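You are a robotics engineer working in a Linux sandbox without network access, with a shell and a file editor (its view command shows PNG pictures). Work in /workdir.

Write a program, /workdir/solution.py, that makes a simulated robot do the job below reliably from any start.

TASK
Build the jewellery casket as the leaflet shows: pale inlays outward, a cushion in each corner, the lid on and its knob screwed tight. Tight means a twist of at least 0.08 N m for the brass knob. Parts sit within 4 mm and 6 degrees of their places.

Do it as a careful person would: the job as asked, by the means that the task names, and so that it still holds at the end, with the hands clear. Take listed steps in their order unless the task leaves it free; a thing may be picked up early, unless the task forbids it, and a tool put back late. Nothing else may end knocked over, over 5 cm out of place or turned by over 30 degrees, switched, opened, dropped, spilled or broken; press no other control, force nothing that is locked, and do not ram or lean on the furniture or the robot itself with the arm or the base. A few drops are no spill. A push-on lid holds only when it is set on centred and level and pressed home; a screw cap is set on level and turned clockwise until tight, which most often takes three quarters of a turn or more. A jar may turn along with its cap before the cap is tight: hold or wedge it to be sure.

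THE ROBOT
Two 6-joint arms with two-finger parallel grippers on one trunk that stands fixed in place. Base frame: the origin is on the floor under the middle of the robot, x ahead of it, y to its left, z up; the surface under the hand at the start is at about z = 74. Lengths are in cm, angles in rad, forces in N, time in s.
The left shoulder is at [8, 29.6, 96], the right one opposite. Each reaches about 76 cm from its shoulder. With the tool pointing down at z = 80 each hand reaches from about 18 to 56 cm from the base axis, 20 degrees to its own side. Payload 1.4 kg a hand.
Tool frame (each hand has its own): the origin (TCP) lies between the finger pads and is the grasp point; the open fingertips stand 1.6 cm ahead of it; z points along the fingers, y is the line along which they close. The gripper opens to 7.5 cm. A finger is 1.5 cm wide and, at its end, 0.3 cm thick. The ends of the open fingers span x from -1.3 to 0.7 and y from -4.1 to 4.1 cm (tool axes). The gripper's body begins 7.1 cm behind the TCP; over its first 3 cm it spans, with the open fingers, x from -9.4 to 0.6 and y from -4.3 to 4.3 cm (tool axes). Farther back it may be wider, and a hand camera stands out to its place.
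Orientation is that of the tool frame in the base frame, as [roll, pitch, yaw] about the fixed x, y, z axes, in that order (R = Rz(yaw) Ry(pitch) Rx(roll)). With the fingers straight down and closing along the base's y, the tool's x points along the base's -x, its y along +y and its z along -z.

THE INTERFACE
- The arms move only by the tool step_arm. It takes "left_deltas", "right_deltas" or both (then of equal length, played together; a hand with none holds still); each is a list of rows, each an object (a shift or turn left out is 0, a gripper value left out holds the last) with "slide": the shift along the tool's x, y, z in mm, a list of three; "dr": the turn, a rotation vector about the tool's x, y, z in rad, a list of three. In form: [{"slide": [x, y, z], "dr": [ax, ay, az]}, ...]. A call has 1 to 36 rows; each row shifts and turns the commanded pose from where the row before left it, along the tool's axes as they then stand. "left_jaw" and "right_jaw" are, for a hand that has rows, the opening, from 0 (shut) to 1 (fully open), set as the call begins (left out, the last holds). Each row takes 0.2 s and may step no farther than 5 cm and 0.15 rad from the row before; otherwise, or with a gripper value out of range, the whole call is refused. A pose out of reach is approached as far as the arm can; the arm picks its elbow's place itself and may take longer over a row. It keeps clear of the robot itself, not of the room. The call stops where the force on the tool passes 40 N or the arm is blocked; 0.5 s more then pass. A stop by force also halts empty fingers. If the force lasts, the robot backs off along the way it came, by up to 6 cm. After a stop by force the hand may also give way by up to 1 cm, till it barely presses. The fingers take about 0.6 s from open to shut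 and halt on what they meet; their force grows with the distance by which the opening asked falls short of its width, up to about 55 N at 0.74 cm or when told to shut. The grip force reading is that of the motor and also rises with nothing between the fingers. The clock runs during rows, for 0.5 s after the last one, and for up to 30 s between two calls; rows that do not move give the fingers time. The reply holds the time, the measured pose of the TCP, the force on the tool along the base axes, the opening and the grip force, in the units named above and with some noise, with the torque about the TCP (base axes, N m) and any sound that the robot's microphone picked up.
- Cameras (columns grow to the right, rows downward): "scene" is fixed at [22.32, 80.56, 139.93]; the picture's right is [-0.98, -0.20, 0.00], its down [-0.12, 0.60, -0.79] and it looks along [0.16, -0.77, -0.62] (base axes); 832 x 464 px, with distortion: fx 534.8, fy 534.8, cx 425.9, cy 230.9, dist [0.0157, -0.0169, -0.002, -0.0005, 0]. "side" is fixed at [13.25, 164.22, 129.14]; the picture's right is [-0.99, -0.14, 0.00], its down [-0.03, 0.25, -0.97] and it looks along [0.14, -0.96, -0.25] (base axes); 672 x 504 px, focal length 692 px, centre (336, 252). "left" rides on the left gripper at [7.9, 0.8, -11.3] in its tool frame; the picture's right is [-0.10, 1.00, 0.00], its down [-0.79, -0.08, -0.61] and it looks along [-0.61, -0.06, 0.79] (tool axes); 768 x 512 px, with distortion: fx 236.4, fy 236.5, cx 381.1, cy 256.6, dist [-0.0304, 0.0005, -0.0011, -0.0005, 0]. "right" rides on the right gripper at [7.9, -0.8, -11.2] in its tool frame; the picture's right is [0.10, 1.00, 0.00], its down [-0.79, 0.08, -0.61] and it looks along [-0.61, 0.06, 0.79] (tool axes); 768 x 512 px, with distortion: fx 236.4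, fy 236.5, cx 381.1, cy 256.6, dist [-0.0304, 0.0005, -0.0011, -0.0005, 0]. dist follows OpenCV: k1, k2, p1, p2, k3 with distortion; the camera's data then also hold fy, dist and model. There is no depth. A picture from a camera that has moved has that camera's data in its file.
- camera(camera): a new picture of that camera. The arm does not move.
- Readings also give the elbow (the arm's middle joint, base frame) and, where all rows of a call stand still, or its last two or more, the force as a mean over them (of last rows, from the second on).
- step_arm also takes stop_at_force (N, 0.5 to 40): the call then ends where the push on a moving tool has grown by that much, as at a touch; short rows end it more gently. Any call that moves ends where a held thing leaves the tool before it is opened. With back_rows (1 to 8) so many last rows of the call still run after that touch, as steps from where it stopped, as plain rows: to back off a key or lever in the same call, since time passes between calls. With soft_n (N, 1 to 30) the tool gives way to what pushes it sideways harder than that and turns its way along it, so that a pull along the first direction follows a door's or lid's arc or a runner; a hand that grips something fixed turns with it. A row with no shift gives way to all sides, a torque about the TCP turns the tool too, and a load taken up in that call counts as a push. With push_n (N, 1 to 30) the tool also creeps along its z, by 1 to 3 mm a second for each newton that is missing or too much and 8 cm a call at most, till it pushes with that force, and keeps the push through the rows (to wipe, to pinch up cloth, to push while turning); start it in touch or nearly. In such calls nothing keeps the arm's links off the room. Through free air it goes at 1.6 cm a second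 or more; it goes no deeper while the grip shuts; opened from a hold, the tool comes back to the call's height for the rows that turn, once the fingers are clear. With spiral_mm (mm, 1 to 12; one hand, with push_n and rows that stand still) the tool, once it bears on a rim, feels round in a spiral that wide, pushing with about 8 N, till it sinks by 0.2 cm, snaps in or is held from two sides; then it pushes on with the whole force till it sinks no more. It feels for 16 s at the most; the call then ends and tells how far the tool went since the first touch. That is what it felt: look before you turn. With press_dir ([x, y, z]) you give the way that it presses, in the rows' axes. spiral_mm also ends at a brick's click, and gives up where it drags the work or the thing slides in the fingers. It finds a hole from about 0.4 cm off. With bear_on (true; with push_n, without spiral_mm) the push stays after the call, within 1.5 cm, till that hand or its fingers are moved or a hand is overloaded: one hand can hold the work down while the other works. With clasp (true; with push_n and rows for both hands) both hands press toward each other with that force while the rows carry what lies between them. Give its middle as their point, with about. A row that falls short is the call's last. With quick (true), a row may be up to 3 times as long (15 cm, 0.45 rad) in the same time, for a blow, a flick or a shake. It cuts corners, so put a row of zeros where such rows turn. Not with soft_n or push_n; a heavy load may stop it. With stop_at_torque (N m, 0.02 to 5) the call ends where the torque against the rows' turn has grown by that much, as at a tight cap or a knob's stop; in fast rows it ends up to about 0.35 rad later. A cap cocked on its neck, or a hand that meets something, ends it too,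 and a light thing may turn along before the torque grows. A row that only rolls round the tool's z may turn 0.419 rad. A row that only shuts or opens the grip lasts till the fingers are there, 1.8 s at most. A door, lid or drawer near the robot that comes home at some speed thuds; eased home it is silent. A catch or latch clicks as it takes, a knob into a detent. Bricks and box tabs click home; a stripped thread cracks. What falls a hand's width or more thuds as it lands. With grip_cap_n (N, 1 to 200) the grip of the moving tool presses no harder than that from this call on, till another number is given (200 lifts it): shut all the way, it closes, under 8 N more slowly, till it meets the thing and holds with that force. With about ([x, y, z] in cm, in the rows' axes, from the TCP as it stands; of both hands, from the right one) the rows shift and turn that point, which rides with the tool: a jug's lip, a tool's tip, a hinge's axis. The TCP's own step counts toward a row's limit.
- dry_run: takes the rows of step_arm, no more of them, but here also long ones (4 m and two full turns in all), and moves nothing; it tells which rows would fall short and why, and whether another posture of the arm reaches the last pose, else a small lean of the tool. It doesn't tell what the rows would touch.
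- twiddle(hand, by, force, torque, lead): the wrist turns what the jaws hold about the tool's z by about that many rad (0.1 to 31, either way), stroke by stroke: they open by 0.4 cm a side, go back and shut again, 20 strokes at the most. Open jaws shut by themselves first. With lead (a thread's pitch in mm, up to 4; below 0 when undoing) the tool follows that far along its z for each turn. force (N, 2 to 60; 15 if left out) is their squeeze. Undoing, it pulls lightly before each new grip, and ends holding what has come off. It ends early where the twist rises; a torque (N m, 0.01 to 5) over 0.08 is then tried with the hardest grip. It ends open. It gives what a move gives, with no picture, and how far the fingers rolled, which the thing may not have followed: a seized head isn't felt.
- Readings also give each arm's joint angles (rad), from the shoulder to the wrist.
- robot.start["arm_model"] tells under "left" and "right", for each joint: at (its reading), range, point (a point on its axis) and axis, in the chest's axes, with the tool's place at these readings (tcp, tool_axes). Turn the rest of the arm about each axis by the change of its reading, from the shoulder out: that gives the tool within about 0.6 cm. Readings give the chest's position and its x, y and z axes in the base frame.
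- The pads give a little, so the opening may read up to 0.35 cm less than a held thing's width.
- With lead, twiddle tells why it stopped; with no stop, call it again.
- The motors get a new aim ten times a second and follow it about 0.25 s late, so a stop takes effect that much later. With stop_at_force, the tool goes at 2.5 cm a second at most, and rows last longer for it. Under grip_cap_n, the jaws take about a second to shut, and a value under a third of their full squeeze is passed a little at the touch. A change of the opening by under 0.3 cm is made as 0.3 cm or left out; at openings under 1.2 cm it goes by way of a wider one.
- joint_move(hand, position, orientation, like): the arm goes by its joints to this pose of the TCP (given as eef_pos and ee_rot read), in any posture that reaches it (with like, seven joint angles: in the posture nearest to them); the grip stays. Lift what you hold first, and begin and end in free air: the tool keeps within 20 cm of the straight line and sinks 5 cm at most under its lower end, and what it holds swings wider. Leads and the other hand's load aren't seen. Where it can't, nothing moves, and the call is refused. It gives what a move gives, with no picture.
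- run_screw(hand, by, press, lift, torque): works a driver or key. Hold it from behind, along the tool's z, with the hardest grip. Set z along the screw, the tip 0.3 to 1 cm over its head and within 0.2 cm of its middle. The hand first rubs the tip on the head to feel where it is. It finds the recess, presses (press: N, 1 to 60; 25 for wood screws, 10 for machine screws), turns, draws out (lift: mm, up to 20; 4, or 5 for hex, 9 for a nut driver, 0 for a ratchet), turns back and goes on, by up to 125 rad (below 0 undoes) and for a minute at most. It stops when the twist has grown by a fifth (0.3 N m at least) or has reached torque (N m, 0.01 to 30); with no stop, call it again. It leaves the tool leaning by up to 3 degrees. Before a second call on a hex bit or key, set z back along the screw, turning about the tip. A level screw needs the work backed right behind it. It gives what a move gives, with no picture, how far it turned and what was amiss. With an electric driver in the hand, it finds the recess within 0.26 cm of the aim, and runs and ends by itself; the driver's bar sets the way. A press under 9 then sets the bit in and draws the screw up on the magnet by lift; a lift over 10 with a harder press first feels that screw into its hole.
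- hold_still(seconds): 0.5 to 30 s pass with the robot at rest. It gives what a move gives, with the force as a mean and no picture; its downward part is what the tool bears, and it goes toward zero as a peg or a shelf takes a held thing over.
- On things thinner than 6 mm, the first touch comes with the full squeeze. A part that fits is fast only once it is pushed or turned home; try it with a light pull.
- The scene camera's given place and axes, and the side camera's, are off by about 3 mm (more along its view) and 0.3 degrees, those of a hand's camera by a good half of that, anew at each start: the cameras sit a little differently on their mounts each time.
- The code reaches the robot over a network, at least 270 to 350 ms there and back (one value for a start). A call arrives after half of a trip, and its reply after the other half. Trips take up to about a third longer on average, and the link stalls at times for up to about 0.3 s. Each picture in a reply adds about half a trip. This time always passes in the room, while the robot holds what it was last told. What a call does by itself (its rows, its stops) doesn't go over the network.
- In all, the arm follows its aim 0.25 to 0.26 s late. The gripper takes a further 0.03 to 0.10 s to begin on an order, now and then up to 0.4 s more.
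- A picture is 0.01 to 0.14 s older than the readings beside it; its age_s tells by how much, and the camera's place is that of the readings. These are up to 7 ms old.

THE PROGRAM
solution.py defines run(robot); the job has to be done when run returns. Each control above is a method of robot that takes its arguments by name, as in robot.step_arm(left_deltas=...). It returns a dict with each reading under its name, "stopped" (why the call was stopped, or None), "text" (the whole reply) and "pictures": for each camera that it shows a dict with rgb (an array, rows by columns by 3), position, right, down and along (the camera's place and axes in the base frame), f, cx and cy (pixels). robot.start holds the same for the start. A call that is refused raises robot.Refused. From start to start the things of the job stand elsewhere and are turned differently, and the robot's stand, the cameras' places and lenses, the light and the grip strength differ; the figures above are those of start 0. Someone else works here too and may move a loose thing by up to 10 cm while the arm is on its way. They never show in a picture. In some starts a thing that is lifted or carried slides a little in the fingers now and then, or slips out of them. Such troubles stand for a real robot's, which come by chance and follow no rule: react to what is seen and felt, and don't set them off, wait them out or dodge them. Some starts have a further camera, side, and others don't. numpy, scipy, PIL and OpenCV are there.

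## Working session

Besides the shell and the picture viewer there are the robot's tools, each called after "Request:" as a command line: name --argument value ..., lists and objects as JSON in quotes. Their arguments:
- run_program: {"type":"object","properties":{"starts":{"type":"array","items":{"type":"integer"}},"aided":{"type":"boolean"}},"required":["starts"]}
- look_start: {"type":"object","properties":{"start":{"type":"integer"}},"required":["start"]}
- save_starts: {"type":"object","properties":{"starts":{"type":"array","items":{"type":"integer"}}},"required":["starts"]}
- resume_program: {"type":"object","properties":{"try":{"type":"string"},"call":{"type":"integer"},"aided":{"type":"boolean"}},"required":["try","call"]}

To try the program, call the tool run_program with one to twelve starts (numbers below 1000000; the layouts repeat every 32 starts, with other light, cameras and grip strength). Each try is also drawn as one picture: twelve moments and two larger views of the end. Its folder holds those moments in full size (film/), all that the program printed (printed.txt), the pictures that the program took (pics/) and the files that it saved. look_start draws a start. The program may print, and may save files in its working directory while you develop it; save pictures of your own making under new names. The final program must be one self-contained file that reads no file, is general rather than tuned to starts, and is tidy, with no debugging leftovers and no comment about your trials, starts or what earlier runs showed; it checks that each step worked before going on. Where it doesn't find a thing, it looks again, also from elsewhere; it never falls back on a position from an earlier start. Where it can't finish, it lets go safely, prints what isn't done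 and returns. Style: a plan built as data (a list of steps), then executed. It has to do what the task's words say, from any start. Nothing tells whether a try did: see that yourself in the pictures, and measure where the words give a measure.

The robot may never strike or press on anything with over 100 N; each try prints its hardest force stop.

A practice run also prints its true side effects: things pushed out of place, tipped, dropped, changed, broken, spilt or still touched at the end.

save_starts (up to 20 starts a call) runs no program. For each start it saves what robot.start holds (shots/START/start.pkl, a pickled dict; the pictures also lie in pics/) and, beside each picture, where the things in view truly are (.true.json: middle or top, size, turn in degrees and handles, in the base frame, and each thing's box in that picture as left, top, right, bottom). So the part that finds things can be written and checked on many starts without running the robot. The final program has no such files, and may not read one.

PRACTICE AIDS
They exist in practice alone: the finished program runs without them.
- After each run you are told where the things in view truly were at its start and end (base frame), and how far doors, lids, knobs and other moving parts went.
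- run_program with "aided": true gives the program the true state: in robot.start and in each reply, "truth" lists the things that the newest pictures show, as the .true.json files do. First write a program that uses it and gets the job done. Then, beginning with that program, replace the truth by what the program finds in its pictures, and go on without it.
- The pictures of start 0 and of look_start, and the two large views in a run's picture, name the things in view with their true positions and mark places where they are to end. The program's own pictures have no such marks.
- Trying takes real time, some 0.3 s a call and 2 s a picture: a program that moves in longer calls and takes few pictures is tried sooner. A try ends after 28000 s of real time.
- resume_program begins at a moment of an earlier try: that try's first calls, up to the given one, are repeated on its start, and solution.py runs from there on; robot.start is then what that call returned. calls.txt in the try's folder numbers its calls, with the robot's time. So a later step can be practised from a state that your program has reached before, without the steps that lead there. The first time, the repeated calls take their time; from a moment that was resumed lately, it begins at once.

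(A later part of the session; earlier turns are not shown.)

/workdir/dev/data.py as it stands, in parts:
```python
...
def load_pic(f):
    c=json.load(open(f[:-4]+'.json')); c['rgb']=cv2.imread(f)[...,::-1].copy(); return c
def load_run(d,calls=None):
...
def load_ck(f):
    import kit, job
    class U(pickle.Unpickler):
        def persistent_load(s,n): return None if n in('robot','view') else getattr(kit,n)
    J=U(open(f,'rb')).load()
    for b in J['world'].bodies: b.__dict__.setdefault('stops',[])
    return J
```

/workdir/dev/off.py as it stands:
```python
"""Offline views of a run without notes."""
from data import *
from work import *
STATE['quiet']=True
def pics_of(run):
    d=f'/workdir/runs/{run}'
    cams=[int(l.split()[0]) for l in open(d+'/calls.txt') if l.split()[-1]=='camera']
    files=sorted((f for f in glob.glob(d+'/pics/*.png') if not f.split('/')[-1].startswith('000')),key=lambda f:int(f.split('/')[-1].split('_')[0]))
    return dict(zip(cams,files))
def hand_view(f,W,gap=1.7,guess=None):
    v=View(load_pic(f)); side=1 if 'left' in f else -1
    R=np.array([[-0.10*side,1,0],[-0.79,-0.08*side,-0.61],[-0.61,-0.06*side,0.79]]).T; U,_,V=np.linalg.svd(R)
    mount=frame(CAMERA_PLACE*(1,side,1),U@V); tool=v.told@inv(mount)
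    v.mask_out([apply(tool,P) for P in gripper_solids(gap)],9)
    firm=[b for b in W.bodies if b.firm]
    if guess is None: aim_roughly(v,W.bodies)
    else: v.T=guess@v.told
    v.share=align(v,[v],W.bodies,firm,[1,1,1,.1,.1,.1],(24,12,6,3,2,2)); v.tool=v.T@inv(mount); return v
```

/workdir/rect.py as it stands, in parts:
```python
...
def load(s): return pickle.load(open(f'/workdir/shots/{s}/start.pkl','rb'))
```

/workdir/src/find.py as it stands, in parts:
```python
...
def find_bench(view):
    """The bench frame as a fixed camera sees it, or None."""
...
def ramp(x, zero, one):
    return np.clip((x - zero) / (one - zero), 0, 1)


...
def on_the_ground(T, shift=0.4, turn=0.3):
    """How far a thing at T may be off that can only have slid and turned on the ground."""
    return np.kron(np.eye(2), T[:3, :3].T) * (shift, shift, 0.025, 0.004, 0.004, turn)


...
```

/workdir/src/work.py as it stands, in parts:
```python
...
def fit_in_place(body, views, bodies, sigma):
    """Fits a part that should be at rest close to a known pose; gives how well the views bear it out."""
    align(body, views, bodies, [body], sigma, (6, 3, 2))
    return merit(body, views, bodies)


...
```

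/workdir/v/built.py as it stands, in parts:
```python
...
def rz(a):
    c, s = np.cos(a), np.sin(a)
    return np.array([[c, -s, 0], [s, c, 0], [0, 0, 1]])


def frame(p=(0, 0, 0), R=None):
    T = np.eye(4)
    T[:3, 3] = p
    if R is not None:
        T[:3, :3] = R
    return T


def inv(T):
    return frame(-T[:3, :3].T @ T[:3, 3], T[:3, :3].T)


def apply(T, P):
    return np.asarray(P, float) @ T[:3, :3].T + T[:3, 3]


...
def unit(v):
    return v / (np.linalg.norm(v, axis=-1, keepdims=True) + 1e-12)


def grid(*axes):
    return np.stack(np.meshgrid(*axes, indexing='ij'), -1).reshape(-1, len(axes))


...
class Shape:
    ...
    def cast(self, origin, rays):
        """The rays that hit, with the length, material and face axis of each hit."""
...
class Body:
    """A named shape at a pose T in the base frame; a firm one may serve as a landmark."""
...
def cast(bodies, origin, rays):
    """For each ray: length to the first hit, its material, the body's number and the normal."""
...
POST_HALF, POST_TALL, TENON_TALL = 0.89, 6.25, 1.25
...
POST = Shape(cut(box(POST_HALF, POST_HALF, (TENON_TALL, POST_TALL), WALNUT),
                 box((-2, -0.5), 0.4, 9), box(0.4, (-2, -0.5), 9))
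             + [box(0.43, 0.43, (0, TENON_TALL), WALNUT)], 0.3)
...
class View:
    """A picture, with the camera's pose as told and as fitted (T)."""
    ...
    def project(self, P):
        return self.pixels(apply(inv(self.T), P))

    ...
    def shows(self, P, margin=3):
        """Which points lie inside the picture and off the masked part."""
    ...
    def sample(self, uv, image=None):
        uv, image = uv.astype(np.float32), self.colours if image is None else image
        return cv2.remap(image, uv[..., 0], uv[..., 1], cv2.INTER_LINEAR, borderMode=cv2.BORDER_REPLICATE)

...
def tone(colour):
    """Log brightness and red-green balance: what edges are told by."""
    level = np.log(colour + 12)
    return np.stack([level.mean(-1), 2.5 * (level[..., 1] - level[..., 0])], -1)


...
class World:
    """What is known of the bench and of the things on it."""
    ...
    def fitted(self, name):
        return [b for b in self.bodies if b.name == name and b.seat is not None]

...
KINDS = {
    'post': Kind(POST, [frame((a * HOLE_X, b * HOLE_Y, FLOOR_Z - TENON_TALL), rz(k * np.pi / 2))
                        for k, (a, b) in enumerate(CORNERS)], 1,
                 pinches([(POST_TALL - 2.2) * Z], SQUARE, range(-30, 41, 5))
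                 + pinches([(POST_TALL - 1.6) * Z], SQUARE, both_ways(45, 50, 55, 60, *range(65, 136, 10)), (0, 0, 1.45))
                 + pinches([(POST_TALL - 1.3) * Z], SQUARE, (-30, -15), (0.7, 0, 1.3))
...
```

View /workdir/v/a.png

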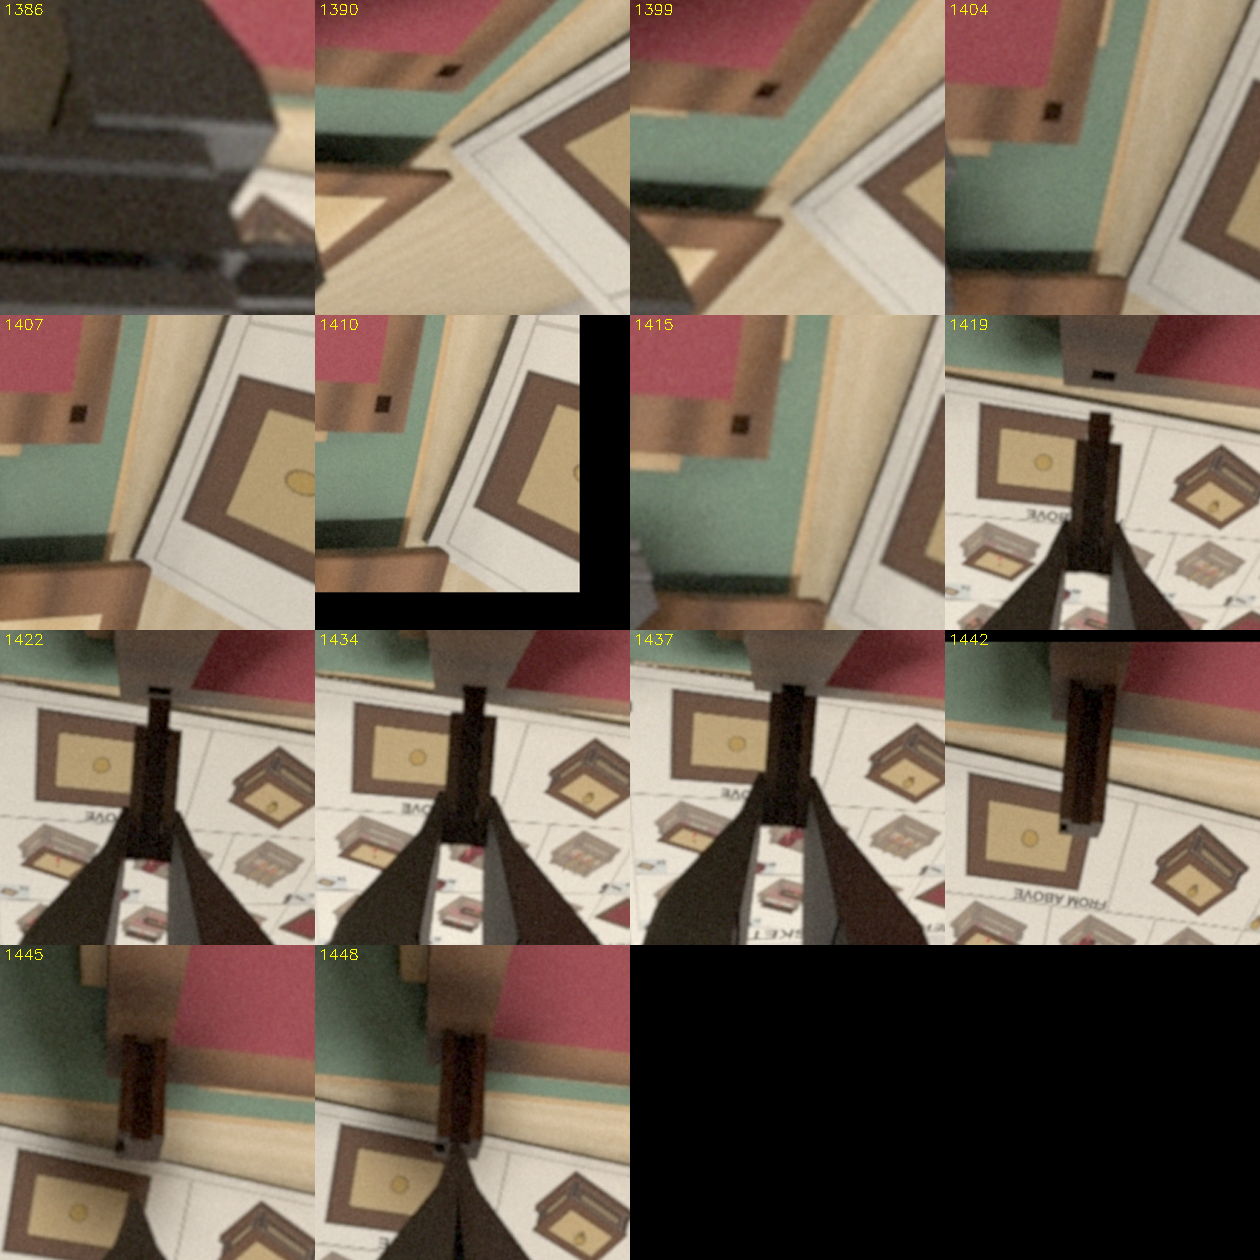

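```bash
cd /workdir/dev; cat > e_tmp.py <<'EOF'
from off import *
import find
def evid(post,views,bodies):
    """zero-prior evidence in the post's own frame (negative x and y = as assumed)"""
    p=Body('post',POST,post.T); others=[b for b in bodies if b is not post]
    across=(-0.66,0.66,-0.24,0,0.24); out=[]
    for patch,normal in [(grid((-POST_HALF,),across,np.arange(2,5.8,0.6)),-X),(grid((-0.74,-0.66),across,(POST_TALL,)),Z)]:
        e=np.zeros(3)
        for T,view in product([p.T@frame(R=rz(k*np.pi/2)) for k in range(4)],views):
            P,eye=apply(T,patch),view.T[:3,3]; facing=unit(eye-P.mean(0))@T[:3,:3]@normal
            if facing>0.2 and view.shows(P).all() and (cast(others,eye,P-eye)[0]>1).all():
                uv,rim=view.project(P),np.abs(patch[:,1])>0.5; tones=tone(view.sample(uv[None])[0])
                middle=[tones[patch[:,1]==a].mean(0)-tones[rim].mean(0) for a in across[2:]]
                size=np.linalg.norm(uv[patch[:,1]==across[0]]-uv[patch[:,1]==across[1]],axis=1).mean()
                e=e-ramp(size,3,15)*facing*(ramp(np.linalg.norm(middle,axis=1).mean(),0.02,0.25)-0.25)*T[:3,0]
        out.append((e@post.T[:3,:3])[:2])
    return np.array(out)
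if __name__=='__main__':
    F=pics_of('041_start6029'); S=find_bench(View(load_pic(F[1]))); W=World(S); g=None
    for c,gap in ((1442,2.6),(1445,0),(1448,0),(1488,2.6),(1491,0),(1494,0)):
        c=min((k for k in F if 'scene' not in F[k]),key=lambda k:abs(k-c)); v=hand_view(F[c],W,gap)
        b=Body('post',POST,S@KINDS['post'].seats[3]); m=fit_in_place(b,[v],W.bodies+[b],on_the_ground(b.T,.15,.05))
        print(c,F[c][-14:],np.round(v.share,2),'merit %.2f'%m,'faces, top',evid(b,[v],W.bodies+[b]).ravel().round(2),'eye',(v.T[:3,3]-b.T[:3,3]).round(0))
    rows=[]
    for d in sorted(glob.glob('/workdir/runs/03[349]_*')):
        run=d.split('/')[-1]
        if not os.path.exists(d+'/log.pkl'): continue
        N=pickle.load(open(d+'/log.pkl','rb'))['notes']
        cks=[(c,a[1]) for c,a,k in N if a[0]=='CHECKPOINT']; lp=[c for c,n in cks if n=='long panel']
        if not lp or not os.path.exists(f'{d}/ck{lp[0]:04d}.pkl'): continue
        J=load_ck(f'{d}/ck{lp[0]:04d}.pkl'); W=J['world']; last=max(c for c,n in cks if c<lp[0])
        moved_mat=any(n=='mat' and c==last for c,n in cks)
        V=[v for v in load_run(run,lambda x:lp[0]-(0 if moved_mat else 11)<x<=lp[0]+22)['views'] if v.what[0]=='look']
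        for v in V:
            for b in W.fitted('post'):
                b.T=b.seat; eye=v.T[:3,3]-apply(b.T,POST_TALL*Z)
                if np.linalg.norm(eye)>26 or not v.shows(apply(b.T,POST_TALL*Z)[None])[0]: continue
                m=fit_in_place(b,[v],W.bodies,on_the_ground(b.T,.05,.02)); e=evid(b,[v],W.bodies)
                rows.append((run[-4:],v.call,unit(eye)[2],np.linalg.norm(eye),m,*e.ravel()))
    pickle.dump(rows,open('../v/groove_rows.pkl','wb')); A=np.array([r[2:] for r in rows]); print(len(A))
    for lo,hi in ((0,.5),(.5,.65),(.65,.8),(.8,1)):
        s=A[(A[:,0]>lo)&(A[:,0]<=hi)]
        if len(s): print(lo,hi,len(s),'faces',np.percentile(s[:,3:5],[5,50,95,100]).round(2),'top',np.percentile(s[:,5:7],[5,50,95,100]).round(2),'sum',np.percentile(s[:,3:5]+s[:,5:7],[5,50,95,100]).round(2))
EOF
cp e_tmp.py grv.py; timeout 560 python grv.py
```

```text
1442 1493_right.png [  0.74 231.  ] merit 0.33 faces, top [-0.   -0.66  0.05 -0.03] eye [-15.  -1.  11.]
1445 1496_right.png [  0.82 409.  ] merit 0.33 faces, top [-0.   -0.53  0.32 -0.46] eye [-13.  -1.  16.]
1448 1499_right.png [  0.79 357.  ] merit 0.37 faces, top [-0.   -0.59  0.    0.  ] eye [-13.  -1.  13.]
1488 /1539_left.png [  0.88 861.  ] merit 0.34 faces, top [-0.02 -0.37  0.13 -0.06] eye [-24.  17.  17.]
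1491 /1542_left.png [  0.89 878.  ] merit 0.34 faces, top [-0.01 -0.38  0.1  -0.01] eye [-24.  17.  16.]
1493 /1544_left.png [  0.89 745.  ] merit 0.35 faces, top [-0.01 -0.42  0.08 -0.09] eye [-24.  17.  14.]Traceback (most recent call last):
  File "/workdir/dev/grv.py", line 33, in <module>
    V=[v for v in load_run(run,lambda x:lp[0]-(0 if moved_mat else 11)<x<=lp[0]+22)['views'] if v.what[0]=='look']
                  ~~~~~~~~^^^^^^^^^^^^^^^^^^^^^^^^^^^^^^^^^^^^^^^^^^^^^^^^^^^^^^^^^
  File "/workdir/dev/data.py", line 12, in load_run
    first=os.path.basename(files[0]).split('_')[0]; files=[f for f in files if os.path.basename(f).split('_')[0]!=first or not L['start']['pictures']]
                           ~~~~~^^^
IndexError: list index out of range
```

```bash
cd /workdir/dev; sed -i "s/if not os.path.exists(d+'\/log.pkl'): continue/if not os.path.exists(d+'\/log.pkl') or not glob.glob(d+'\/pics\/*.png'): continue/; s/for c,gap in ((1442,2.6).*/for c,gap in ():/" grv.py; timeout 570 python grv.py; df -h /workdir | tail -1
```

```text
92
0 0.5 5 faces [-0.5  -0.35  0.    0.  ] top [-0.39 -0.32 -0.04  0.  ] sum [-0.85 -0.66 -0.04  0.  ]
0.5 0.65 9 faces [-0.52 -0.4   0.04  0.04] top [-0.55 -0.44 -0.25 -0.24] sum [-1.03 -0.74 -0.35 -0.32]
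0.65 0.8 33 faces [-0.44 -0.2   0.    0.06] top [-0.69 -0.54 -0.26  0.  ] sum [-1.09 -0.66 -0.32 -0.03]
0.8 1 45 faces [-0.31  0.    0.    0.  ] top [-0.96 -0.7   0.    0.25] sum [-1.09 -0.72  0.    0.21]
/dev/vda        252G   15G   67G  18% /
```

```bash
cd /workdir; grep joint_move runs/041_start6041/calls.txt | awk '{printf "%s ", $1}'; ls runs/041_start6041/film
```

```text
33 79 109 138 186 228 274 304 336 368 411 456 500 546 593 639 686 736 780 833 878 917 986 1027 1069 1108 1121 1157 00_0s.png
01_409s.png
02_662s.png
03_909s.png
04_1124s.png
05_1274s.png
06_1433s.png
07_1516s.png
08_1587s.png
09_2045s.png
10_2051s.png
11_2133s.png
```

```bash
cd /workdir/dev; python - <<'EOF'
import pickle
for r in pickle.load(open('../v/groove_rows.pkl','rb')):
    if r[2]>.65 and max(r[5]+r[7],r[6]+r[8])>-0.15: print(r[:2],[round(float(x),2) for x in r[2:]])
EOF
cd ..; python dev/sheet.py 041_start6041 scene 45 0 77 22 5 690:925
```

```text
('4000', 213) [0.88, 16.81, 0.32, -0.27, 0.0, -0.68, 0.06]
('4009', 437) [0.88, 17.07, 0.29, -0.0, -0.07, -0.0, -0.08]
('4009', 462) [0.92, 12.3, 0.27, 0.0, 0.0, 0.0, -0.71]
('4027', 286) [0.89, 16.71, 0.28, -0.05, 0.0, 0.24, -0.0]
('4998', 476) [0.92, 12.85, 0.24, 0.0, 0.0, 0.0, -0.68]
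('5012', 423) [0.86, 11.16, 0.29, 0.0, 0.0, -0.0, -0.64]
('5012', 426) [0.79, 9.41, 0.33, 0.0, 0.0, -0.03, -0.59]
('5014', 265) [0.88, 16.32, 0.27, -0.03, 0.0, 0.25, -0.0]
('5014', 287) [0.99, 18.36, 0.17, 0.0, 0.0, -0.82, -0.13]
('5020', 314) [0.97, 19.9, 0.19, 0.0, 0.0, -0.01, -0.61]
16
```

View /workdir/v/a.png

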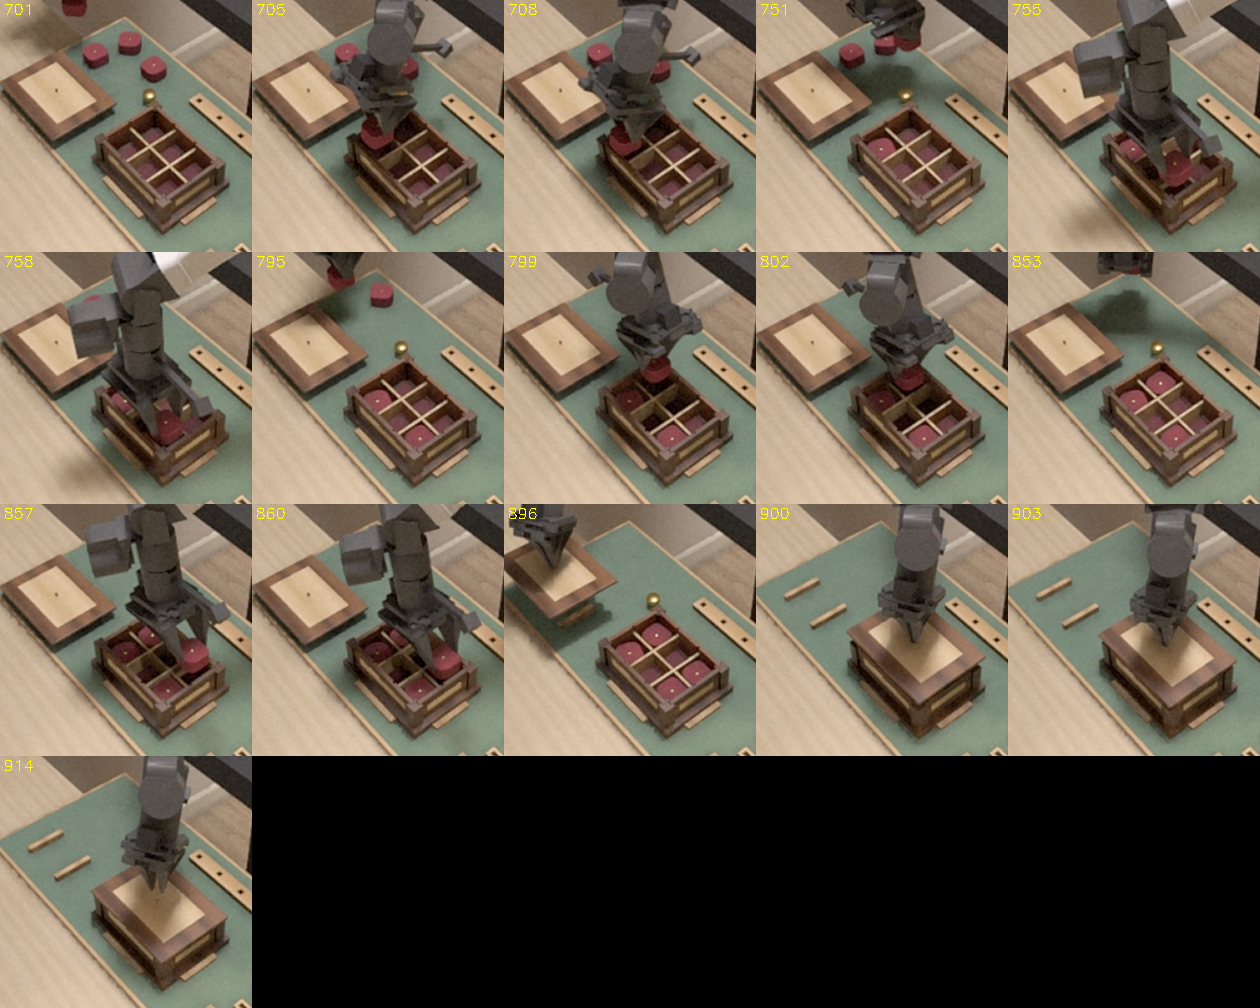

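```bash
cd /workdir; python dev/sheet.py 041_start6041 right 49 -1 80 7 4 700:736; cp v/a.png v/a1.png; python dev/sheet.py 041_start6041 right 41 -28 77 9 4 686:701; python - <<'EOF'
import cv2,numpy as np
cv2.imwrite('/workdir/v/a.png',np.vstack([cv2.imread('/workdir/v/a.png'),cv2.imread('/workdir/v/a1.png')]))
EOF
```

```text
5
4
```

View /workdir/v/a.png

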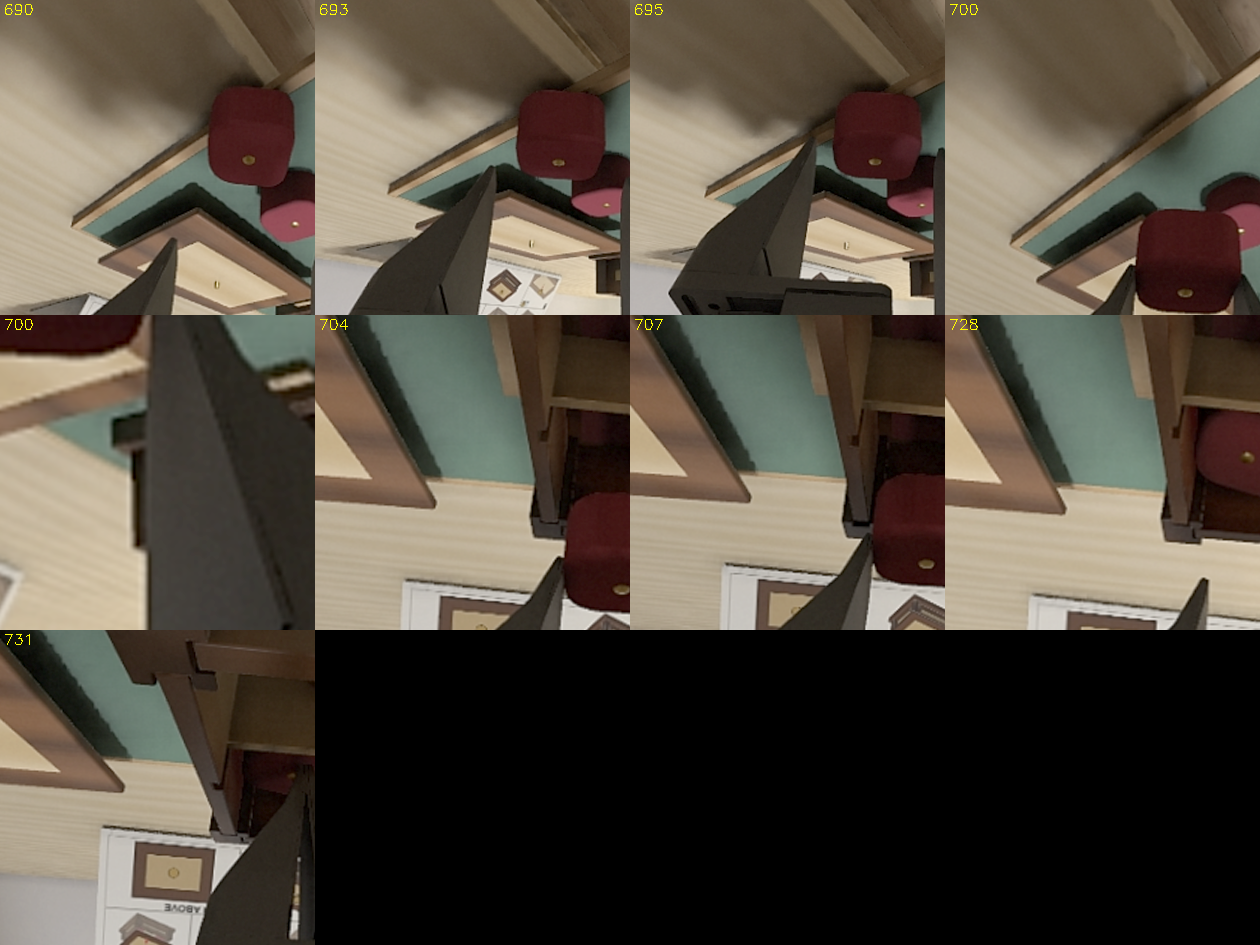

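```bash
cd /workdir/dev; cat > cy.py <<'EOF'
"""Cushion yaw in the hand and after release in run 041, against the truth."""
from off import *
TRUE={6017:((53.5,-9.2,-1.6),[(56.4,-4.1,-179),(56.0,-14.7,-92),(50.6,-4.0,86),(50.5,-14.3,3)]),
6019:((48.3,.8,-1.5),[(51.1,6,179),(50.6,-4.7,-92),(45.4,6.1,-2),(45.3,-4.5,-92)]),
6024:((48.3,-4.3,-1.6),[(45.4,1.1,-6)]),
6027:((53.4,0,-.2),[(56,5.3,0),(50.9,5.3,-87),(50.5,-5.3,-3),(55.9,-5.4,-90)]),
6037:((48.8,-.1,0),[(51.5,5.2,94),(51.4,-5.5,91),(46,-5.5,0),(45.8,5,92)]),
6040:((41.8,9.9,-1.5),[(39,15.3,88),(44.6,15.3,86),(44.4,4.6,91),(38.8,4.7,177)]),
6041:((58,5.6,-.7),[(60.5,10.7,0),(55,.2,5),(55.2,10.8,-2),(60.8,.3,-107)]),
6047:((48.8,-.5,-.2),[(45.9,-5.9,88),(51.4,4.8,89),(51.5,-5.6,89),(45.9,4.6,-2)])}
def built_world(S):
    W=World(S); W.bodies=[b for b in W.bodies if b.name in('table','bench','platform','lid')]
    for n in ('post','long panel','short panel','long divider','cross divider'):
        for s in KINDS[n].seats: b=Body(n,KINDS[n].shape,S@s); b.seat=b.T; W.bodies.append(b)
    return W
out=[]
for st,((bx,by,ba),cs) in TRUE.items():
    run=f'041_start{st}'; F=pics_of(run); C=[l.split() for l in open(f'/workdir/runs/{run}/calls.txt')]; kind={int(c[0]):c[-1] for c in C}
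    sc=[c for c in F if 'scene' in F[c]]
    # cushion placings: hand look+scene, 2 calls, hand look+scene, then many steps and a hand look whose camera is near the box
    S=None
    for a,b in zip(sc,sc[1:]):
        if b-a!=3: continue
        nxt=min(c for c in F if c>b); j=json.load(open(F[b-1][:-3]+'json')); 
        if 'scene' in F[nxt] or nxt<600: continue
        im=View(load_pic(F[b-1])); px=im.rgb[250:330,340:420].reshape(-1,3).astype(float); red=((px[:,0]>1.9*px[:,1])&(px[:,2]>0.85*px[:,1])).mean()
        if red<.35: continue
        if S is None: S=find_bench(View(load_pic(F[max(c for c in sc if c<a)]))); W=built_world(S)
        v=hand_view(F[b-1],W,4.3); pad=apply(v.tool,(0,0,1.35)); seat=min((S@s for s in KINDS['cushion'].seats),key=lambda T:np.linalg.norm((T[:3,3]-pad)[:2]))
        rel=apply(inv(S),seat[:3,3]); t=[c for c in cs if (c[0]-bx)*rel[0]>0 and (c[1]-by)*rel[1]>0]; true=((t[0][2]-ba+45)%90-45) if t else np.nan
        v2=hand_view(F[nxt],W,0); out.append(dict(st=st,call=b,S=S,seat=seat,true=true,held=(F[b-1],v.T,v.tool),after=(F[nxt],v2.T,v2.tool),n=nxt-b))
        print(st,b,rel[:2].round(),'true',round(true,1),'calls',nxt-b,np.round(v.share,2),np.round(v2.share,2),flush=True)
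pickle.dump(out,open('../v/cy.pkl','wb'))
EOF
timeout 570 python cy.py
```

```text
6041 860 [-3.  5.] true -1.3 calls 10 [  0.86 237.  ] [  0.84 277.  ]
```

```bash
cd /workdir && ls src dev v | head -120 && wc -l src/*.py solution.py
```

```text
dev:
__pycache__
but.py
but2.py
calls.py
ch.py
ck.py
cy.py
data.py
dbg.py
e1.py
e2.py
e3.py
e4.py
e_tmp.py
e_tmp2.py
ed.py
fing.py
fing2.py
fing3.py
fing4.py
fp.py
full.py
grv.py
kin0.py
kn.py
kn2.py
land.py
lf.py
lint.py
lint2.py
model0.py
near.py
ng.py
np.py
nt.sh
off.py
ph.py
pk.py
pv.py
rig.py
rk.py
rot.py
sheet.py
show.py
shw.py
sim.py
slides.py
srch.py
st.py
sum.py
sv.py
sv2.py
sw.py
sysid.py
t1.py
t_tmp.py
tl.py
vis0.py
ws.py

src:
__pycache__
arm.py
devtools.py
find.py
geom.py
hand.py
job.py
kit.py
plan.py
room.py
see.py
solid.py
work.py

v:
Ts.pkl
a.png
a1.png
a2.png
b.png
ba.pkl
built.py
c.png
cy.pkl
d.png
dry.pkl
exp_guard.py
groove_rows.pkl
land.pkl
mounts.pkl
o0.png
o1
o1.png
o1.txt
o2
o2.txt
pre_009_start6.pkl
pre_009_start9.pkl
pre_010_start14.pkl
pre_010_start2.pkl
pre_010_start21.pkl
pre_010_start24.pkl
pre_010_start27.pkl
pre_010_start7.pkl
pre_011_start0.pkl
sol.py
solution_041.py
src_bak_039
src_bak_040
src_bak_041
src_bak_0800
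src_bak_1050
src_bak_1130
src_bak_1330
src_bak_1620
src_bak_1900
src_bak_2015
src_bak_2320
   200 src/arm.py
    45 src/devtools.py
   320 src/find.py
    98 src/geom.py
   281 src/hand.py
   227 src/job.py
    76 src/kit.py
   308 src/plan.py
    89 src/room.py
   300 src/see.py
   114 src/solid.py
   558 src/work.py
  2518 solution.py
  5134 total
```

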